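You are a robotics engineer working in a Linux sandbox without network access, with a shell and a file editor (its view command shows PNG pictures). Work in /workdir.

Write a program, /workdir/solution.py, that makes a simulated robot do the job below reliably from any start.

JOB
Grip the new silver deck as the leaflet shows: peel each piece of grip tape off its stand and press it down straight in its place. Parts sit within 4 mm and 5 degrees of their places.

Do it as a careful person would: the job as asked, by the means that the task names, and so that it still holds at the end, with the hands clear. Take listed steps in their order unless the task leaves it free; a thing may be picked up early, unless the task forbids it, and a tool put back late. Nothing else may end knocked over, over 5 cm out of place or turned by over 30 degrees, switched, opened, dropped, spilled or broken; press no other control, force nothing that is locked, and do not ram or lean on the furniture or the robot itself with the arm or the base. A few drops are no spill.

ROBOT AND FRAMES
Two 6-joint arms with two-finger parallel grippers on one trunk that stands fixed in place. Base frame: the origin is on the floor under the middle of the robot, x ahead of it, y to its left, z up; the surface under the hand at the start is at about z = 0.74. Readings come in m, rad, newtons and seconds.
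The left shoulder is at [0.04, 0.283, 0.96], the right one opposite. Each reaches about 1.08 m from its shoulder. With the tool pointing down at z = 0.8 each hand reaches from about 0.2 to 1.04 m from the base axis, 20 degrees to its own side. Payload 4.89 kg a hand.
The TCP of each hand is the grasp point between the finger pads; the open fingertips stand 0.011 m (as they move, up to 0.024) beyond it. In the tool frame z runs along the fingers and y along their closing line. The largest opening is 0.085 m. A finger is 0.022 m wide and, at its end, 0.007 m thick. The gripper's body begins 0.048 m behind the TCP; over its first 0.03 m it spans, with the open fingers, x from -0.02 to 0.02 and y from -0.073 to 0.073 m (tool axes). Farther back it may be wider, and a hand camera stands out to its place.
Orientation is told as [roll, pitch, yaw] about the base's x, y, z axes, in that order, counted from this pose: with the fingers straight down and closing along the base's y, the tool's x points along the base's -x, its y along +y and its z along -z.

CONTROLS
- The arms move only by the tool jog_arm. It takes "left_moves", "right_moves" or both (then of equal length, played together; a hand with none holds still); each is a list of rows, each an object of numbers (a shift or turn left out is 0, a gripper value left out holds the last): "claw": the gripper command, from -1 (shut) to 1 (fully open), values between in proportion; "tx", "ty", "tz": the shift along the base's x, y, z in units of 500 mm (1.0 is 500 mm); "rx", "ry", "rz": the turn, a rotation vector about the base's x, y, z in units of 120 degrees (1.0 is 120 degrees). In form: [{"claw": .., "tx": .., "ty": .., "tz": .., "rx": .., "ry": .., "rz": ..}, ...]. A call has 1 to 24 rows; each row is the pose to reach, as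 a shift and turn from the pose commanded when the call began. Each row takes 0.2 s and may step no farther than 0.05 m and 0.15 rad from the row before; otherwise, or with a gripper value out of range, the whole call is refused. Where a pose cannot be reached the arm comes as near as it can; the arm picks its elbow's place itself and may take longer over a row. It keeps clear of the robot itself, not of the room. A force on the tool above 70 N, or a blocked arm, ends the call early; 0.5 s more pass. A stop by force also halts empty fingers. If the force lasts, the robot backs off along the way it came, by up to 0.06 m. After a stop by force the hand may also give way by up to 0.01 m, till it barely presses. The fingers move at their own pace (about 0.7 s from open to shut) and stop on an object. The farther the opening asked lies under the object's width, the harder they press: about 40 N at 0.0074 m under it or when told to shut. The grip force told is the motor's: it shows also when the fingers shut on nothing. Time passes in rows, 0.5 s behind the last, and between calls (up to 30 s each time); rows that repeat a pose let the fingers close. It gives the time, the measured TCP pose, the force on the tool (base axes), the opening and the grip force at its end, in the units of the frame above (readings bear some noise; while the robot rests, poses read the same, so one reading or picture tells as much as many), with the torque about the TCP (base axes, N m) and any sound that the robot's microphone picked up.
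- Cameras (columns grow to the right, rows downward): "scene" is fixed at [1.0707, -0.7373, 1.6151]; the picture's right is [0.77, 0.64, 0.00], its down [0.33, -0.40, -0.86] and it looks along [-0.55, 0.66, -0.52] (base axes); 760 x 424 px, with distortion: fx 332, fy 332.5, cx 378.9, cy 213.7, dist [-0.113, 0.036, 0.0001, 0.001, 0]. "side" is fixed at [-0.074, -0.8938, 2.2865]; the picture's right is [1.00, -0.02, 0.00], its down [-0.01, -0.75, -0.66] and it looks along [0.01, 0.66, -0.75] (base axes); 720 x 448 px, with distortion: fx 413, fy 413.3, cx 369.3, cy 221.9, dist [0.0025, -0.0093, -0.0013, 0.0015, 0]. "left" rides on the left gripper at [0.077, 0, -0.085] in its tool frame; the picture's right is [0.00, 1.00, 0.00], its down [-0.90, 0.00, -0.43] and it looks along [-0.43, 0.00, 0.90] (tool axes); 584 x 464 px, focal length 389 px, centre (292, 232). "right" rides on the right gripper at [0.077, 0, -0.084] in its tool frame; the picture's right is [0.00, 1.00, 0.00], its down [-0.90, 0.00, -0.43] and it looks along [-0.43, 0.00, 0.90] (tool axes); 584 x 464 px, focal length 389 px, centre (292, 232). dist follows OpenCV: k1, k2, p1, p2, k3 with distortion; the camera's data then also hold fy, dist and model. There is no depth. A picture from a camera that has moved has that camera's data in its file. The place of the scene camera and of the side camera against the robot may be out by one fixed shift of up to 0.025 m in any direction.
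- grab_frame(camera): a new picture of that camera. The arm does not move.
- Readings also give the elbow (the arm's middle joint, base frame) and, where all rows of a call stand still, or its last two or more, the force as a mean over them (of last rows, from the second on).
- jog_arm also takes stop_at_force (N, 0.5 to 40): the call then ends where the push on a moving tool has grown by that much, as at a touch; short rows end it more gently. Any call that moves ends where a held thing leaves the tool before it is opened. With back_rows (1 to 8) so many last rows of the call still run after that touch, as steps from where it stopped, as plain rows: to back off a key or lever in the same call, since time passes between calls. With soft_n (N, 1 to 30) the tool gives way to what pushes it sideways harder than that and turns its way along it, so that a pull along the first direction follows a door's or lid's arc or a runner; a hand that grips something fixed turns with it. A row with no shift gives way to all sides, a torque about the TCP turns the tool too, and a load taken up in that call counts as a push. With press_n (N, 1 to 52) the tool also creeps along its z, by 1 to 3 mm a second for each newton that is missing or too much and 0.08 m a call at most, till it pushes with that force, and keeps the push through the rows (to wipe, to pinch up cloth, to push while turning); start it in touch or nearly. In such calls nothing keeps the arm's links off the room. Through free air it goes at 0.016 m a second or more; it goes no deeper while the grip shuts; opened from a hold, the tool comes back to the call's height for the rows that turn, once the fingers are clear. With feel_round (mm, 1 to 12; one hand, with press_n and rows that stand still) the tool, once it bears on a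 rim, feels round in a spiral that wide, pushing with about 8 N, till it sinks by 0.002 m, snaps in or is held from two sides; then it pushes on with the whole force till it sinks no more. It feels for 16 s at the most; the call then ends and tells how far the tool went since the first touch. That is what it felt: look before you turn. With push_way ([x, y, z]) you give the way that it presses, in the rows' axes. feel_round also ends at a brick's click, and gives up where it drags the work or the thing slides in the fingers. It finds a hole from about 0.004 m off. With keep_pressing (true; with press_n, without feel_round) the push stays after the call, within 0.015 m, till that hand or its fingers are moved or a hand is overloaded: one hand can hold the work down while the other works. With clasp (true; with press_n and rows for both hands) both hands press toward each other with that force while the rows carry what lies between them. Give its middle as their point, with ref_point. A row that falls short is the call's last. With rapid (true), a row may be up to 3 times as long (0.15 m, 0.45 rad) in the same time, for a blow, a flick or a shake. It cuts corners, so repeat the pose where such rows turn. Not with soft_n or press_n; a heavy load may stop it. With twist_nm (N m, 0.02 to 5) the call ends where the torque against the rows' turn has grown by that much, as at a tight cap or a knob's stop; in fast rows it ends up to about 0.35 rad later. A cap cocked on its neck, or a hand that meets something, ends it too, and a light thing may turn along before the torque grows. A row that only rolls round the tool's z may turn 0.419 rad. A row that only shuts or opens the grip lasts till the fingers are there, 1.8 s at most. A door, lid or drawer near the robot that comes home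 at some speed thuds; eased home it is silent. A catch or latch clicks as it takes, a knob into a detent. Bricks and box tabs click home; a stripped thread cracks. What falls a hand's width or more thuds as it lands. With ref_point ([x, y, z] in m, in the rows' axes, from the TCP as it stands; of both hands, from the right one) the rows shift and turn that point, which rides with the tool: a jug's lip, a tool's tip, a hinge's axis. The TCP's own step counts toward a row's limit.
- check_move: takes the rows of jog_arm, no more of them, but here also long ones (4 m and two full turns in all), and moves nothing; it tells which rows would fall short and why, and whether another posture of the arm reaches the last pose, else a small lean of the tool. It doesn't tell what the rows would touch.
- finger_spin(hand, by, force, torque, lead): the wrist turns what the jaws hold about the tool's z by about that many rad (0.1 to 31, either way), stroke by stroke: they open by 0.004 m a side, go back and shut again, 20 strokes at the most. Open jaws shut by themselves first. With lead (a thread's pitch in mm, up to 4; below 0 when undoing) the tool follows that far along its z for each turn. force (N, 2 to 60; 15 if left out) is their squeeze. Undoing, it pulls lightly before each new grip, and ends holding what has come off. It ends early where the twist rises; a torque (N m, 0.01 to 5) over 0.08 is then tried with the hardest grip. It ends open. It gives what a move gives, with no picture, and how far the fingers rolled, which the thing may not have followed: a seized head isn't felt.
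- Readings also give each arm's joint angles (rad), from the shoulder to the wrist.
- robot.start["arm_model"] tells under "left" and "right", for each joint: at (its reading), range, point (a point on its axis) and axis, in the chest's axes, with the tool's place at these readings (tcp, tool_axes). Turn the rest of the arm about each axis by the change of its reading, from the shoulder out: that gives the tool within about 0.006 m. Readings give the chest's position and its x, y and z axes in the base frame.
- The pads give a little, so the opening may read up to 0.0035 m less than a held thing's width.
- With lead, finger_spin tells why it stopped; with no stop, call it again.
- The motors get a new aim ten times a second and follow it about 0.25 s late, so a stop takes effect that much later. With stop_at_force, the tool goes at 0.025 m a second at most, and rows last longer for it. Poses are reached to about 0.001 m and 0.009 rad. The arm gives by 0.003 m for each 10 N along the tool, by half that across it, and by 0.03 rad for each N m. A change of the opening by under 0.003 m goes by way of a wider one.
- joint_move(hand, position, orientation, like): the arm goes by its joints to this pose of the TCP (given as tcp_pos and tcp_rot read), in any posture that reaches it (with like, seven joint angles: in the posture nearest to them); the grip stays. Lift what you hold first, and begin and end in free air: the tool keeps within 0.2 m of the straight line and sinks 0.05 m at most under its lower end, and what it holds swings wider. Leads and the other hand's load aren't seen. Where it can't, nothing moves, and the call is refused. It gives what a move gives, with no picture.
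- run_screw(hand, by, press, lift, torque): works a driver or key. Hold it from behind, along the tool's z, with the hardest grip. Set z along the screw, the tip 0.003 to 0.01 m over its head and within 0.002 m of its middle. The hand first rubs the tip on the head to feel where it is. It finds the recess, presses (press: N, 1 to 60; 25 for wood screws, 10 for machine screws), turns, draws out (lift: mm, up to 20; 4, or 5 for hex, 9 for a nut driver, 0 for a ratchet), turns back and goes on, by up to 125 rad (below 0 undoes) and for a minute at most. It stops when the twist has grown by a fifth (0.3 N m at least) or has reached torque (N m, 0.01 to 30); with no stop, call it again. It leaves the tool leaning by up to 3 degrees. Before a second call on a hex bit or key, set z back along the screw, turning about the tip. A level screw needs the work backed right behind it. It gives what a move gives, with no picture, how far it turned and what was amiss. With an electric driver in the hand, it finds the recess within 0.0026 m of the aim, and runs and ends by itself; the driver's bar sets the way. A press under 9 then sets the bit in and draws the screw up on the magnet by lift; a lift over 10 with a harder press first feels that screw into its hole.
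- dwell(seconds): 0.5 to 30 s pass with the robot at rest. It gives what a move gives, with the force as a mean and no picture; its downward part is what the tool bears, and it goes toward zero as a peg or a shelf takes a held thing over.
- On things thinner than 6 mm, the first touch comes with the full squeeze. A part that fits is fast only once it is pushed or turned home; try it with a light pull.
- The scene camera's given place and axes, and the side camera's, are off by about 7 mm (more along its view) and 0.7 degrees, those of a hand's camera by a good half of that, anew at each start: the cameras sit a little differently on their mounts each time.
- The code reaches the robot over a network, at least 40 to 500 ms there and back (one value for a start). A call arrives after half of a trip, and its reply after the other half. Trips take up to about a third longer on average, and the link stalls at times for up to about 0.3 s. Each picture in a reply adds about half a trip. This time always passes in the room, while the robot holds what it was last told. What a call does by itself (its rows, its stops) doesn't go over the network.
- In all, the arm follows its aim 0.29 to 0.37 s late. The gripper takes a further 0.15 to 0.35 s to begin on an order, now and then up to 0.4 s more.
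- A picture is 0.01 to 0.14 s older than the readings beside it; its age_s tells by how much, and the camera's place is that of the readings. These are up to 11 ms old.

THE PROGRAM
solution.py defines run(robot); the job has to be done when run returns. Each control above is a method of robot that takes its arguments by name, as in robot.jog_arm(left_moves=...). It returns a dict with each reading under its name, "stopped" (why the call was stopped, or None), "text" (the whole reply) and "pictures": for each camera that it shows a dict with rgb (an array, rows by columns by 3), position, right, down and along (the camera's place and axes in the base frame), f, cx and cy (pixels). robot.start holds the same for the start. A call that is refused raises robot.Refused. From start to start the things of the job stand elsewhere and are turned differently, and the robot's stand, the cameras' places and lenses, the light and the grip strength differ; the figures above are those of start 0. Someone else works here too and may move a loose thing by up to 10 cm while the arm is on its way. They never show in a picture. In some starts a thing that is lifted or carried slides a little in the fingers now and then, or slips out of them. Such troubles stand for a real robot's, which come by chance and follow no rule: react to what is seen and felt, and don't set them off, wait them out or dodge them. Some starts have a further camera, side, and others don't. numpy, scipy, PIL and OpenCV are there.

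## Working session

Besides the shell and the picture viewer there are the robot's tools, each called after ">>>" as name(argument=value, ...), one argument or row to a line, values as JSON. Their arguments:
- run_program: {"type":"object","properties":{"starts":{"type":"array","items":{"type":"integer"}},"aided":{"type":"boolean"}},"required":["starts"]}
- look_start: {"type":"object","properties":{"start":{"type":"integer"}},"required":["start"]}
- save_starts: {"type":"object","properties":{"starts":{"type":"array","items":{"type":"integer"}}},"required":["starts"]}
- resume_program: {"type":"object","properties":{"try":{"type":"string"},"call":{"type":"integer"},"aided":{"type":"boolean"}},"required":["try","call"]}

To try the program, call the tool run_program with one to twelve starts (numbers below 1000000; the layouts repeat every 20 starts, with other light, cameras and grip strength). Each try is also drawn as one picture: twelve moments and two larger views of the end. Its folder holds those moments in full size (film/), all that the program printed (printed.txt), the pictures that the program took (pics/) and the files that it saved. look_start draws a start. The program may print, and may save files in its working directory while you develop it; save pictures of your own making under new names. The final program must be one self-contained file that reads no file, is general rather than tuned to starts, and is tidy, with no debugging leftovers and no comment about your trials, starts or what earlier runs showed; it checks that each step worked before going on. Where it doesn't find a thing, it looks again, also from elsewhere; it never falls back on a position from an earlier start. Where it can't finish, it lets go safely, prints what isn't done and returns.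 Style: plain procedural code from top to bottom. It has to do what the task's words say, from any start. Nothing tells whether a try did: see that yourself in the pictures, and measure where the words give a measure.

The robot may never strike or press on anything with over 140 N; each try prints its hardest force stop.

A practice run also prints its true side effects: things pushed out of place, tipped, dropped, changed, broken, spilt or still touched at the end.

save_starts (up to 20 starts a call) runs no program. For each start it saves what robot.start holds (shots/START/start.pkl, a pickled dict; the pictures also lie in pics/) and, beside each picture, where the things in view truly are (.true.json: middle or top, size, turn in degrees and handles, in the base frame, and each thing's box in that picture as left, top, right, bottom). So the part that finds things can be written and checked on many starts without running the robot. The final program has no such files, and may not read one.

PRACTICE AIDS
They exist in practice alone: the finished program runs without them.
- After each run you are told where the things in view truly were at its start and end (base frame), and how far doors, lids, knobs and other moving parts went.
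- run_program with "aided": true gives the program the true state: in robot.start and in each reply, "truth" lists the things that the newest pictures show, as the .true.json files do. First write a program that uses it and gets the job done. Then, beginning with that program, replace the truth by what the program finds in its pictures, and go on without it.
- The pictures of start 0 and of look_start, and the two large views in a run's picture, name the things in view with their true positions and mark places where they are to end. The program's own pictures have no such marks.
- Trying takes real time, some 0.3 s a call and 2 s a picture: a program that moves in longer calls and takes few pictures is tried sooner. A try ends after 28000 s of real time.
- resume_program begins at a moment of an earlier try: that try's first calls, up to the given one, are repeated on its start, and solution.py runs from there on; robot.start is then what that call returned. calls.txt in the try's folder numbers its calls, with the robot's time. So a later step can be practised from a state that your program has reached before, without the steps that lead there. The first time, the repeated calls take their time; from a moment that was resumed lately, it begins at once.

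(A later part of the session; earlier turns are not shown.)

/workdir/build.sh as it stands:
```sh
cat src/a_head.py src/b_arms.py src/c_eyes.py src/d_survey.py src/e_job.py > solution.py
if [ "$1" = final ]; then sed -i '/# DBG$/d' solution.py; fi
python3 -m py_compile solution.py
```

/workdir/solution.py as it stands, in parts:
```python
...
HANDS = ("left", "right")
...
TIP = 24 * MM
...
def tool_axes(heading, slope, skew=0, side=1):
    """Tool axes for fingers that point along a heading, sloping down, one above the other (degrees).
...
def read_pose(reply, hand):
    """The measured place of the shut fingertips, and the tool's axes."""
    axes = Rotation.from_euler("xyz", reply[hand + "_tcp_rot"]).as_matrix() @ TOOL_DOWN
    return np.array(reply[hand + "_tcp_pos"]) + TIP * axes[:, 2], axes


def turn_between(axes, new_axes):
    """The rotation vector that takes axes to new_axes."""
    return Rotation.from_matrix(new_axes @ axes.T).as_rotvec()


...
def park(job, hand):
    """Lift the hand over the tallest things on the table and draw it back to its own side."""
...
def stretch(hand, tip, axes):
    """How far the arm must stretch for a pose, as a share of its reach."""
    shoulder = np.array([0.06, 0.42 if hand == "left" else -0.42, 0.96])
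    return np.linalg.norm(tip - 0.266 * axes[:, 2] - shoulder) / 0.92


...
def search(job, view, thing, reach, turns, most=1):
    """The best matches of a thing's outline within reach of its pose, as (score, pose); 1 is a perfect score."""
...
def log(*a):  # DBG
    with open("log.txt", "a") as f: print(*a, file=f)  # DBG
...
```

View /workdir/runs/019_start0/seq0.png

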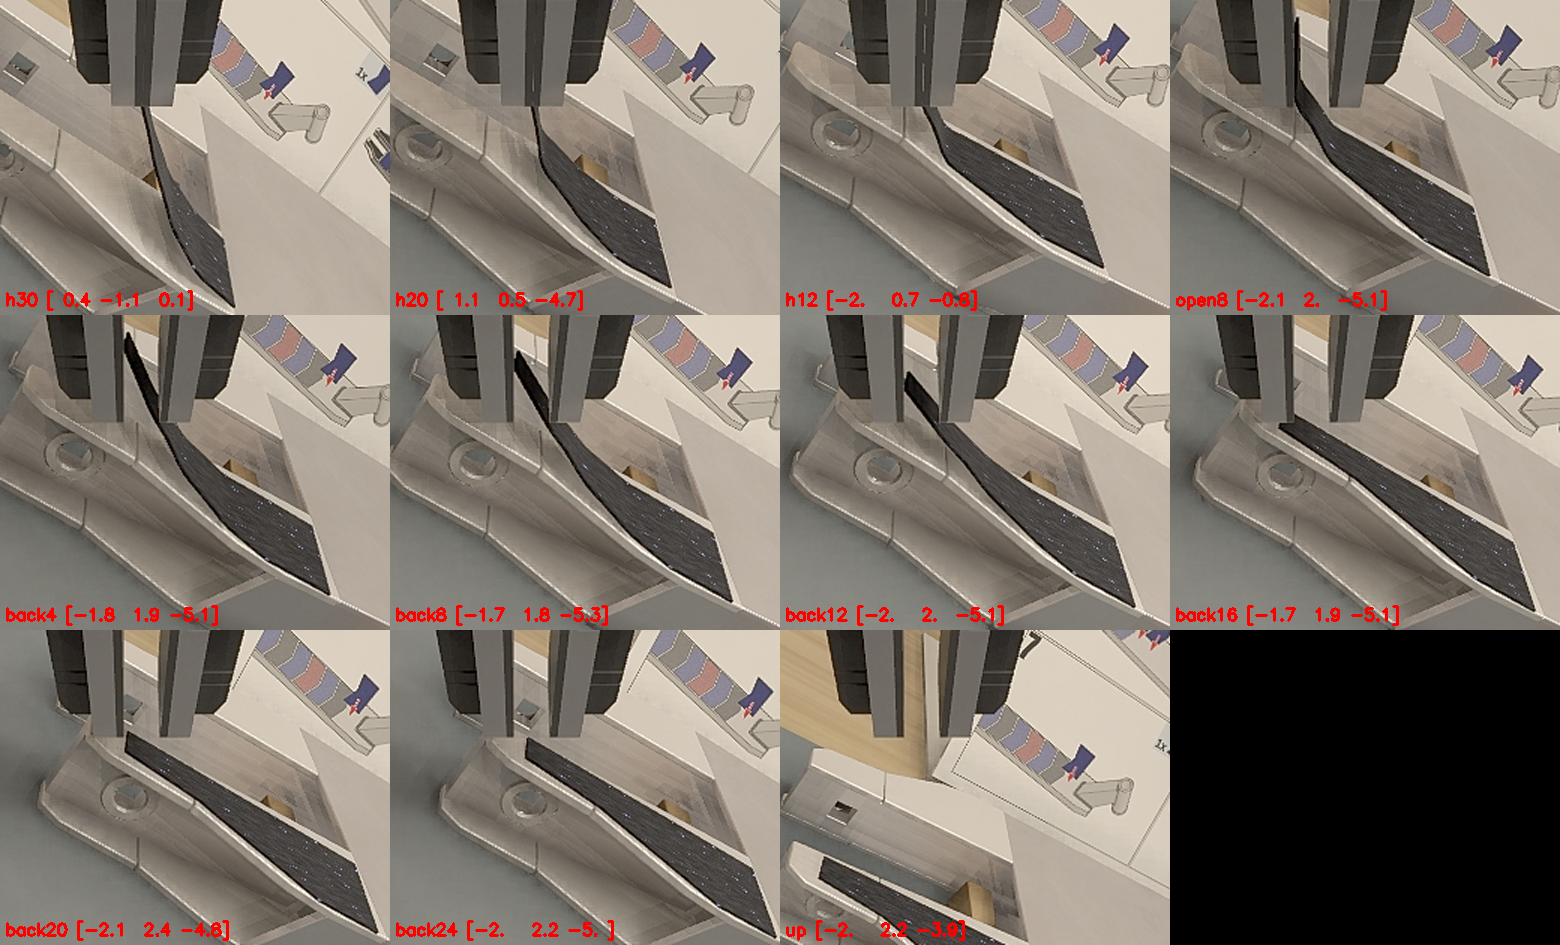

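View /workdir/runs/019_start6/seq0.png

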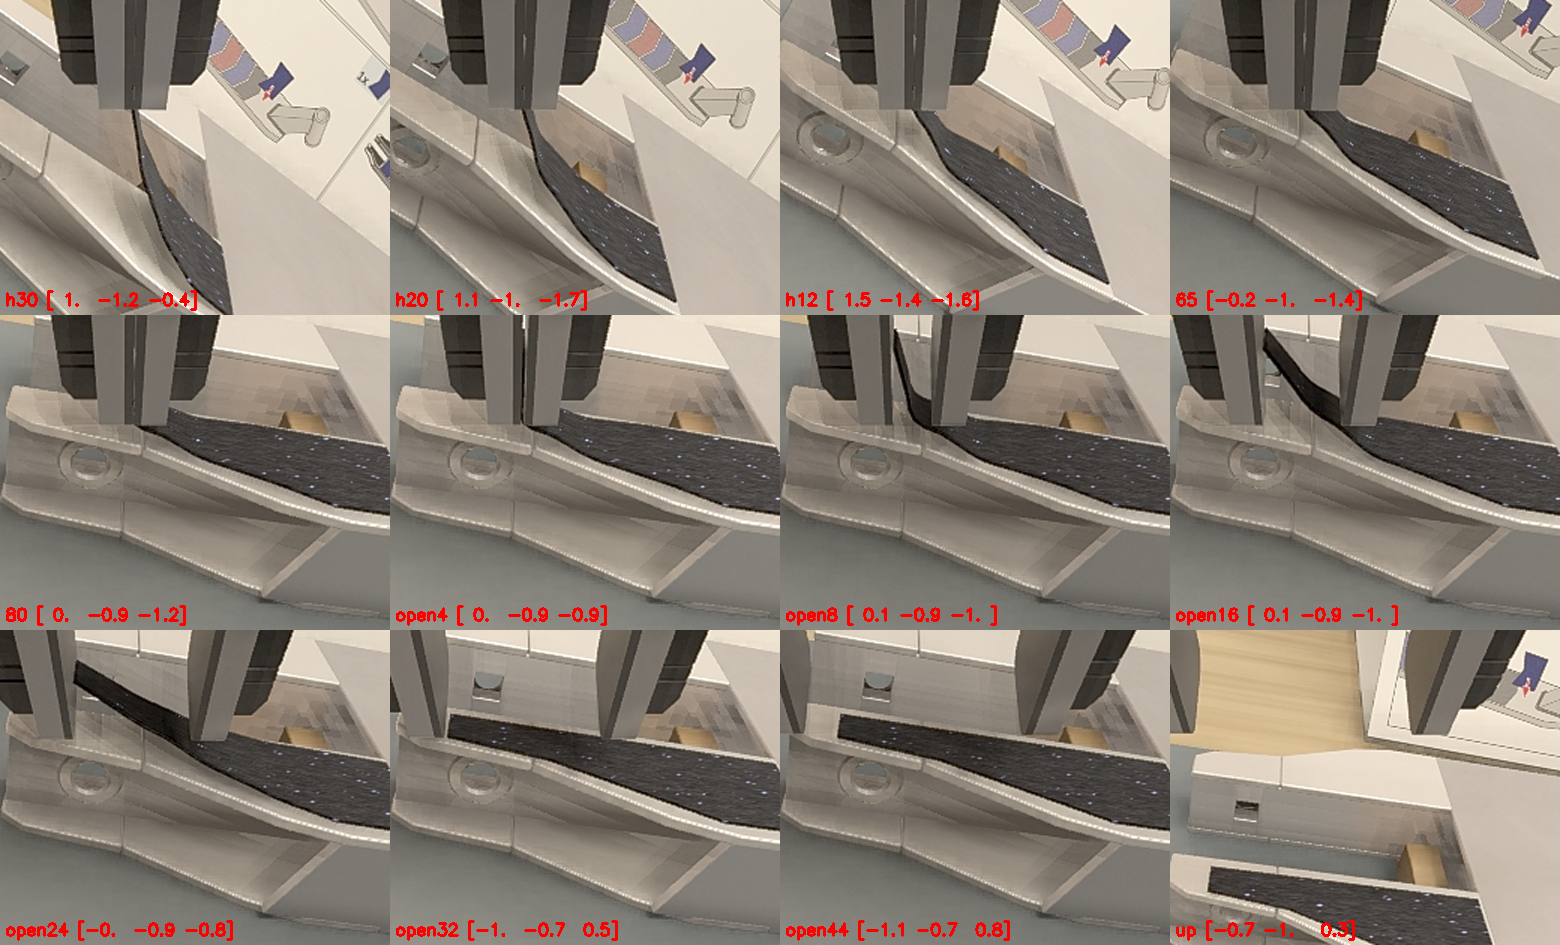

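```bash
cd /workdir && cat > dev/expR.py <<'EOF'

import re
def short_rows(job, hand, poses):
    arm = job["arms"][hand]; rows = []
    for tip, axes in poses:
        shift = (tip - arm["tip"] - TIP * (axes[:, 2] - arm["axes"][:, 2])) / 0.5
        values = np.append(shift, turn_between(arm["axes"], axes) / np.radians(120))
        rows.append(dict(zip(("tx", "ty", "tz", "rx", "ry", "rz"), values.tolist())))
    try: text = job["robot"].check_move(**{hand + "_moves": rows})["text"]
    except job["robot"].Refused as e: log("REF", e); return "R" * len(poses), ""
    m = re.search(r"fall short: row ([\d, ]+)", text)
    bad = [int(x) for x in m.group(1).split(",")] if m else []
    return "".join("x" if k + 1 in bad else "." for k in range(len(poses))), ("B" if "body" in text else "J" + re.search(r"joint (\d)", text).group(1) if "joint" in text else "?" if bad else "")

def run(robot):
    job = {"robot": robot, "reply": robot.start, "arms": {hand: dict(zip(("tip", "axes"), read_pose(robot.start, hand))) for hand in HANDS}, "level": 0.78}
    for hand in HANDS: park(job, hand)
    log("PICK rows: above, behind25, pinch25, behind35, pinch35, lift50")
    for hand, ys in (("right", (-.5, -.4, -.3, -.2, -.1, 0, .1)), ("left", (-.2, -.1, 0, .1, .2, .3))):
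        for y in ys:
            out = []
            for side in (1, -1):
                for skew in (-25, -12, 0, 12, 25):
                    tip = np.array([0.533, y, 0.815]); P = [(tip + [-0.047, 0, 0.1], tool_axes(0, 40, skew, side))]
                    for s in (25, 35):
                        A = tool_axes(0, s, skew, side); P += [(tip - 0.03 * A[:, 2], A), (tip, A)]
                    P += [(tip + [0.023, 0, 0.11], tool_axes(0, 50, skew, side))]
                    a, b = short_rows(job, hand, P); out.append("%s%-2s" % (a, b))
            log(hand, y, " ".join(out[:5]), "|", " ".join(out[5:]))
    log("LAY rows: hover, slopes 56 62 68 74 80 86")
    for x in (0.87, 0.92):
        for hand, ys in (("right", (-.25, -.15, -.05, 0.02, .1)), ("left", (-.1, -.02, .05, .15, .25))):
            for y in ys:
                out = []
                for side in (1, -1):
                    for skew in (-25, -12, 0, 12, 25):
                        P = [(np.array([x + 0.05, y, 0.905]), tool_axes(0, 45, skew, side))] + [(np.array([x, y, 0.787]), tool_axes(0, s, skew, side)) for s in (56, 62, 68, 74, 80, 86)]
                        a, b = short_rows(job, hand, P); out.append("%s%-2s" % (a, b))
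                log(x, hand, y, " ".join(out[:5]), "|", " ".join(out[5:]), [round(stretch(hand, np.array([x, y, 0.787]), tool_axes(0, s)), 3) for s in (56, 62, 68, 74, 80, 86)])
    log("STRIP rows: hover, slopes 56 .. 86; skews 15 25 35")
    for x, y in ((.73, .16), (.73, .36), (.93, .16), (.93, .36), (.98, .16), (.98, .26), (.98, .36)):
        log(x, y, [short_rows(job, "left", [(np.array([x, y - 0.03, 0.905]), tool_axes(-90, 45, skew, -1))] + [(np.array([x, y, 0.787]), tool_axes(-90, s, skew, -1)) for s in (56, 62, 68, 74, 80, 86)]) for skew in (15, 25, 35)])
EOF
bash build.sh; cat dev/expR.py >> solution.py
```

```text
(no output)
```

>>> run_program(
  starts=[4],
)

```text
start 4: the program ran to its end; ended at 82 s after 353 calls; force stops 0; side effects: none; picture: runs/020_start4/film.png
truly, at the start (base frame, m): black grip tape strip middle [0.622, 0.317, 0.812], turned -90.0 degrees; black grip tape strip middle [0.62, 0.222, 0.812], turned -90.0 degrees; blue grip tape heel piece middle [0.621, -0.162, 0.811], turned -90.0 degrees; black grip tape chevron middle [0.621, 0.123, 0.811], turned -90.0 degrees; blue grip tape chevron middle [0.621, -0.347, 0.811], turned -90.0 degrees; red grip tape chevron middle [0.621, -0.065, 0.811], turned -90.0 degrees; blue grip tape chevron middle [0.621, -0.441, 0.811], turned -90.0 degrees; black grip tape chevron middle [0.621, -0.253, 0.811], turned -90.0 degrees; blue grip tape toe piece middle [0.621, 0.029, 0.811], turned -90.0 degrees; grip tape kit board middle [0.716, -0.07, 0.776], turned -90.0 degrees
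truly, at the end (base frame, m): black grip tape strip middle [0.622, 0.317, 0.812], turned -90.0 degrees; black grip tape strip middle [0.62, 0.222, 0.812], turned -90.0 degrees; blue grip tape heel piece middle [0.621, -0.162, 0.811], turned -90.0 degrees; black grip tape chevron middle [0.621, 0.123, 0.811], turned -90.0 degrees; blue grip tape chevron middle [0.621, -0.347, 0.811], turned -90.0 degrees; red grip tape chevron middle [0.621, -0.065, 0.811], turned -90.0 degrees; blue grip tape chevron middle [0.621, -0.441, 0.811], turned -90.0 degrees; black grip tape chevron middle [0.621, -0.253, 0.811], turned -90.0 degrees; blue grip tape toe piece middle [0.621, 0.029, 0.811], turned -90.0 degrees; white axle bolt pack middle [0.696, 0.6, 0.751], turned -86.0 degrees
```

```bash
cd /workdir; cat runs/020_start4/log.txt | sed 's/np.float64//g'
```

```text
PICK rows: above, behind25, pinch25, behind35, pinch35, lift50
right -0.5 .xx...B  xxxxxxB  xxxxxxB  .xxxx.B  ......   | .xx...B  xxxxx.B  xxxxxxB  .xxxx.B  .x....J6
right -0.4 ......   xxxxx.B  xxxxxxB  xxxxxxB  .xxxx.B  | ......   xxxx..B  xxxxxxB  xxxxxxB  .xxxx.B 
right -0.3 ......   ......   .x....B  xxxxxxB  xxxxxxB  | ......   ......   .x....B  xxxxx.B  xxxxxxB 
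right -0.2 ......   ......   ......   ......   .x....B  | ......   ......   ......   ......   .x....B 
right -0.1 ......   ......   ......   ......   ......   | ......   ......   ......   ......   ......  
right 0 ......   ......   ......   ......   ......   | ......   ......   ......   ......   ......  
right 0.1 ......   ......   ......   ......   ......   | ......   ......   ......   ......   ......  
left -0.2 ......   ......   ......   ......   ......   | ......   ......   ......   ......   ......  
left -0.1 ......   ......   ......   ......   ......   | ......   ......   ......   ......   ......  
left 0 ......   ......   ......   ......   ......   | ......   ......   ......   ......   ......  
left 0.1 ......   ......   ......   ......   ......   | ......   ......   ......   ......   ......  
left 0.2 .x....B  ......   ......   ......   ......   | .x....B  ......   ......   ......   ......  
left 0.3 xxxxxxB  xxxxx.B  .x....B  ......   ......   | xxxxxxB  xxxxx.B  .x....B  ......   ......  
LAY rows: hover, slopes 56 62 68 74 80 86
0.87 right -0.25 .......   .......   .......   .......   .......   | .......   .......   .......   .......   .......   [(0.744), (0.77), (0.798), (0.827), (0.856), (0.886)]
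0.87 right -0.15 .......   .......   .......   .......   .......   | .......   .......   .......   .......   .......   [(0.778), (0.803), (0.83), (0.858), (0.886), (0.914)]
0.87 right -0.05 .......   .......   .......   .......   .......   | .......   .......   .......   .......   .......   [(0.825), (0.849), (0.874), (0.901), (0.928), (0.955)]
0.87 right 0.02 .....xxJ3 .......   .......   .......   .......   | .....xxJ3 .......   .......   .......   .......   [(0.865), (0.888), (0.912), (0.937), (0.963), (0.989)]
0.87 right 0.1 xxxxxxxJ3 ....xxxJ3 ......xJ3 .......   .......   | xxxxxxxJ3 ....xxxJ3 ......xJ3 .......   .......   [(0.916), (0.937), (0.96), (0.984), (1.009), (1.034)]
0.87 left -0.1 .......   .......   ......xJ3 ....xxxJ3 xxxxxxxJ3 | .......   .......   ......xJ3 ....xxxJ3 xxxxxxxJ3 [(0.916), (0.937), (0.96), (0.984), (1.009), (1.034)]
0.87 left -0.02 .......   .......   .......   .......   .....xxJ3 | .......   .......   .......   .......   .....xxJ3 [(0.865), (0.888), (0.912), (0.937), (0.963), (0.989)]
0.87 left 0.05 .......   .......   .......   .......   .......   | .......   .......   .......   .......   .......   [(0.825), (0.849), (0.874), (0.901), (0.928), (0.955)]
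0.87 left 0.15 .......   .......   .......   .......   .......   | .......   .......   .......   .......   .......   [(0.778), (0.803), (0.83), (0.858), (0.886), (0.914)]
0.87 left 0.25 .......   .......   .......   .......   .......   | .......   .......   .......   .......   .......   [(0.744), (0.77), (0.798), (0.827), (0.856), (0.886)]
0.92 right -0.25 .......   .......   .......   .......   .......   | .......   .......   .......   .......   .......   [(0.797), (0.823), (0.851), (0.879), (0.909), (0.938)]
0.92 right -0.15 .......   .......   .......   .......   .......   | .......   .......   .......   .......   .......   [(0.829), (0.854), (0.881), (0.909), (0.937), (0.966)]
0.92 right -0.05 .....xxJ3 ......xJ3 .......   .......   .......   | .....xxJ3 ......xJ3 .......   .......   .......   [(0.873), (0.897), (0.923), (0.949), (0.977), (1.004)]
0.92 right 0.02 x..xxxxJ3 .....xxJ3 ......xJ3 .......   .......   | x..xxxxJ3 .....xxJ3 ......xJ3 .......   .......   [(0.911), (0.934), (0.958), (0.984), (1.01), (1.037)]
0.92 right 0.1 xxxxxxxJ3 xxxxxxxJ3 ....xxxJ3 .....xxJ3 ......xJ3 | xxxxxxxJ3 xxxxxxxJ3 ....xxxJ3 .....xxJ3 ......xJ3 [(0.959), (0.981), (1.004), (1.029), (1.054), (1.08)]
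0.92 left -0.1 ......xJ3 .....xxJ3 ....xxxJ3 xxxxxxxJ3 xxxxxxxJ3 | ......xJ3 .....xxJ3 ....xxxJ3 xxxxxxxJ3 xxxxxxxJ3 [(0.959), (0.981), (1.004), (1.029), (1.054), (1.08)]
0.92 left -0.02 .......   .......   ......xJ3 .....xxJ3 x..xxxxJ3 | .......   .......   ......xJ3 .....xxJ3 x..xxxxJ3 [(0.911), (0.934), (0.958), (0.984), (1.01), (1.037)]
0.92 left 0.05 .......   .......   .......   ......xJ3 .....xxJ3 | .......   .......   .......   ......xJ3 .....xxJ3 [(0.873), (0.897), (0.923), (0.949), (0.977), (1.004)]
0.92 left 0.15 .......   .......   .......   .......   .......   | .......   .......   .......   .......   .......   [(0.829), (0.854), (0.881), (0.909), (0.937), (0.966)]
0.92 left 0.25 .......   .......   .......   .......   .......   | .......   .......   .......   .......   .......   [(0.797), (0.823), (0.851), (0.879), (0.909), (0.938)]
STRIP rows: hover, slopes 56 .. 86; skews 15 25 35
0.73 0.16 [('.......', ''), ('.......', ''), ('.......', '')]
0.73 0.36 [('.......', ''), ('.......', ''), ('.......', '')]
0.93 0.16 [('.......', ''), ('.......', ''), ('.......', '')]
0.93 0.36 [('.......', ''), ('.......', ''), ('.......', '')]
0.98 0.16 [('.......', ''), ('.......', ''), ('.......', '')]
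0.98 0.26 [('.......', ''), ('.......', ''), ('.......', '')]
0.98 0.36 [('.......', ''), ('.......', ''), ('.......', '')]
```

```bash
cd /workdir && sed -n 91,200p runs/013_start0/printed.txt | grep -v ^stopped | cut -c1-170; sed -n '/^def run/,$p' runs/013_start0/solution.py
```

```text
elaid F [0.3, 2.0, 0.1] [0.1, 1.35, -0.07] [0.7045, 0.1072, 0.8171] None    truth black grip tape chevron [0.757, 0.108, 0.797] [0.06, 0.094, 0.001] yaw -90.0 tilt 4 [0.7
SHORT [0.782      0.09623417 0.79154854] [0.7819, 0.0958, 0.8019] []
press [0.7819, 0.0958, 0.8019] [-8.1, -3.76, 18.67]    truth black grip tape chevron [0.757, 0.108, 0.797] [0.06, 0.094, 0.001] yaw -90.0 tilt 6 [0.78, 0.814]
SHORT [0.782      0.09623417 0.82465965] [0.7826, 0.0964, 0.8151] []
eshear1 F [1.6, 1.1, 0.3] [1.66, 1.82, -0.69] [0.7041, 0.1072, 0.8168] None    truth black grip tape chevron [0.756, 0.108, 0.796] [0.06, 0.094, 0.001] yaw -90.0 tilt 14 
eshear2 F [3.0, 0.3, -0.5] [3.15, 0.47, -0.43] [0.7036, 0.1072, 0.8161] None    truth black grip tape chevron [0.756, 0.108, 0.796] [0.06, 0.094, 0.001] yaw -90.0 tilt 10
eshear3 F [-0.5, -0.1, -0.3] [0.67, -0.12, -0.28] [0.7015, 0.1071, 0.8168] None    truth black grip tape chevron [0.753, 0.108, 0.796] [0.06, 0.094, 0.001] yaw -90.0 tilt
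eu0.3 F [0.0, -0.7, -0.5] None [0.7028, 0.1069, 0.8188] stopped in row 3 (left hand): the force on the tool changed by as much as was asked; the commanded pose now lies o
eu0.3 F [-0.6, -0.3, -0.7] None [0.7066, 0.1076, 0.8231] stopped in row 3 (left hand): the force on the tool changed by as much as was asked; the commanded pose now lies 
eu0.3 F [-1.2, -1.5, 0.5] None [0.7067, 0.1069, 0.8241] None    truth black grip tape chevron [0.756, 0.108, 0.8] [0.06, 0.094, 0.001] yaw -90.0 tilt 9 [0.779, 0.821]
eu0.45 F [0.5, -0.7, 0.0] None [0.7071, 0.107, 0.8271] stopped in row 4 (left hand): the force on the tool changed by as much as was asked; the commanded pose now lies on
eu0.45 F [0.1, -1.3, -0.2] None [0.7117, 0.1076, 0.8344] stopped in row 4 (left hand): the force on the tool changed by as much as was asked; the commanded pose now lies 
eu0.45 F [-0.6, -3.4, -0.3] None [0.7106, 0.1073, 0.8357] None    truth black grip tape chevron [0.758, 0.108, 0.806] [0.06, 0.094, 0.001] yaw -90.0 tilt 38 [0.779, 0.833
eu0.6 F [0.4, -3.6, -1.1] None [0.716, 0.1072, 0.8469] None    truth black grip tape chevron [0.761, 0.108, 0.811] [0.06, 0.094, 0.001] yaw -90.0 tilt 50 [0.778, 0.844]
eu0.75 F [-0.3, 0.7, -0.3] None [0.7175, 0.1077, 0.8489] stopped in row 3 (left hand): the force on the tool changed by as much as was asked; the commanded pose now lies 
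eu0.75 F [-0.1, -0.6, 0.0] None [0.7248, 0.1076, 0.8585] None    truth black grip tape chevron [0.767, 0.109, 0.815] [0.06, 0.094, 0.001] yaw -90.0 tilt 50 [0.774, 0.856]
eu0.85 F [-0.7, 0.1, -0.6] None [0.7358, 0.1075, 0.8674] None    truth black grip tape chevron [0.77, 0.109, 0.818] [0.06, 0.094, 0.001] yaw -90.0 tilt 61 [0.772, 0.865]
eu73 F [0.0, -0.4, 0.3] None [0.7451, 0.1073, 0.8703] None    truth black grip tape chevron [0.776, 0.108, 0.82] [0.06, 0.094, 0.001] yaw -90.0 tilt 65 [0.771, 0.868]
eu78 F [0.2, 0.1, -0.2] None [0.7567, 0.1079, 0.8758] None    truth black grip tape chevron [0.785, 0.109, 0.824] [0.06, 0.094, 0.001] yaw -90.0 tilt 69 [0.774, 0.873]
eu82 F [0.0, 0.1, -1.0] None [0.767, 0.1076, 0.8792] None    truth black grip tape chevron [0.795, 0.109, 0.827] [0.06, 0.094, 0.001] yaw -90.0 tilt 69 [0.778, 0.877]
eu90 F [-0.3, 0.0, -0.6] None [0.7702, 0.1075, 0.8875] None    truth black grip tape chevron [0.798, 0.108, 0.835] [0.06, 0.094, 0.001] yaw -90.0 tilt 69 [0.786, 0.885]
eu100 F [0.1, 0.4, -0.8] None [0.7709, 0.108, 0.8977] None    truth black grip tape chevron [0.799, 0.109, 0.846] [0.06, 0.094, 0.001] yaw -90.0 tilt 69 [0.796, 0.895]
def run(robot):
    init(robot)
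    up=np.array([0,0,1.]); u=np.array([1.,0,0]); L=0.082; name='black grip tape chevron'
    tab=np.array([0.524,0.1725,0.8126]); end0=np.array([0.796,0.1075,0.7805]); near=[tab[:2]+[0.04,0]]
    def rep(t,r,pic=False):
        print(t,'F',r['left_force'],r.get('left_mean force'),r['left_tcp_pos'],r['stopped'],end=''); tr(r,name,near[0])
        if pic: snap(robot,'left',t)
    A=lambda s:axes(0,s,0,1)
    g=tab+u*0.012+up*0.0025
    tm(robot,'left',g-u*0.035+up*0.1,A(40),claw=claw_for(0.03))
    tm(robot,'left',g-A(25)[:,2]*0.03,A(25))
    rep('in',tm(robot,'left',g,A(25),step=0.008,hold=2))
    rep('shut',tm(robot,'left',g,A(25),claw=-1,hold=6))
    for a,h,s in [(14,14,35),(19,32,45),(27,55,50),(35,100,50)]:
        rep(f'p{h}',tm(robot,'left',tab+u*a/1000+up*h/1000,A(s),step=0.004,stop_at_force=2.0))
    tm(robot,'left',tab+u*0.035+up*0.1,A(50),step=0.004)
    near[0]=end0[:2]-[0.04,0]
    PATH=[(0.85,45),(0.75,45),(0.6,47),(0.45,50),(0.3,53),(0.2,55)]
    def lay(tag,end):
        tm(robot,'left',end-u*0.028+up*0.085,A(45),step=0.02,hold=4)
        tm(robot,'left',end-u*0.033+up*0.073,A(45),step=0.002,hold=2)
        for f,s in PATH:
            r=tm(robot,'left',end-u*span(L,L*f)+up*L*f,A(s),step=0.003,hold=2)
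        rep(tag+'laid',r)
    def lift(tag,end):
        for f,s in PATH[-2::-1]:
            for k in range(4):
                r=tm(robot,'left',end-u*span(L,L*f)+up*L*f,A(s),step=0.003,stop_at_force=1.5*(k+1)); rep(tag+f'u{f}',r)
                if not r['stopped']: break
        for a,h in [(33,73),(22,78),(12,82),(8,90),(8,100)]:
            for k in range(4):
                r=tm(robot,'left',end-u*a/1000+up*h/1000,A(45),step=0.003,stop_at_force=1.5*(k+1)); rep(tag+f'u{h}',r)
                if not r['stopped']: break
    def right_at(p,**k): return tm(robot,'right',p,axes(np.radians(90),55,0,-1),**k)
    tm(robot,'left',end0-u*0.028+up*0.13,A(45),step=0.025)
    for tag,force,shear in [('a',0,0),('b',20,0),('c',0,1),('d',3,1),('e',20,1)]:
        lay(tag,end0)
        if force:
            spot=np.array([0.782,0.110,0.781+0.004])
            right_at(spot+[0,-0.08,0.1],claw=-1); right_at(spot+up*0.01,step=0.02)
            r=right_at(spot-up*(0.002+force/1800),step=0.003,hold=6); print('press',r['right_tcp_pos'],r['right_mean force'],end=''); tr(r,name,near[0])
            snap(robot,'left',tag+'press')
            right_at(spot+up*0.02,step=0.01); right_at(spot+[0,-0.12,0.1])
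        if shear:
            p=end0-u*span(L,L*0.2)+up*L*0.2; top=0
            for k in range(1,12):
                r=tm(robot,'left',p-u*0.001*k,A(55),step=0.001,hold=3); rep(tag+f'shear{k}',r)
                f=r['left_mean force'][0]; top=max(top,f)
                if f>13 or f<top-2: break
        lift(tag,end0)
```

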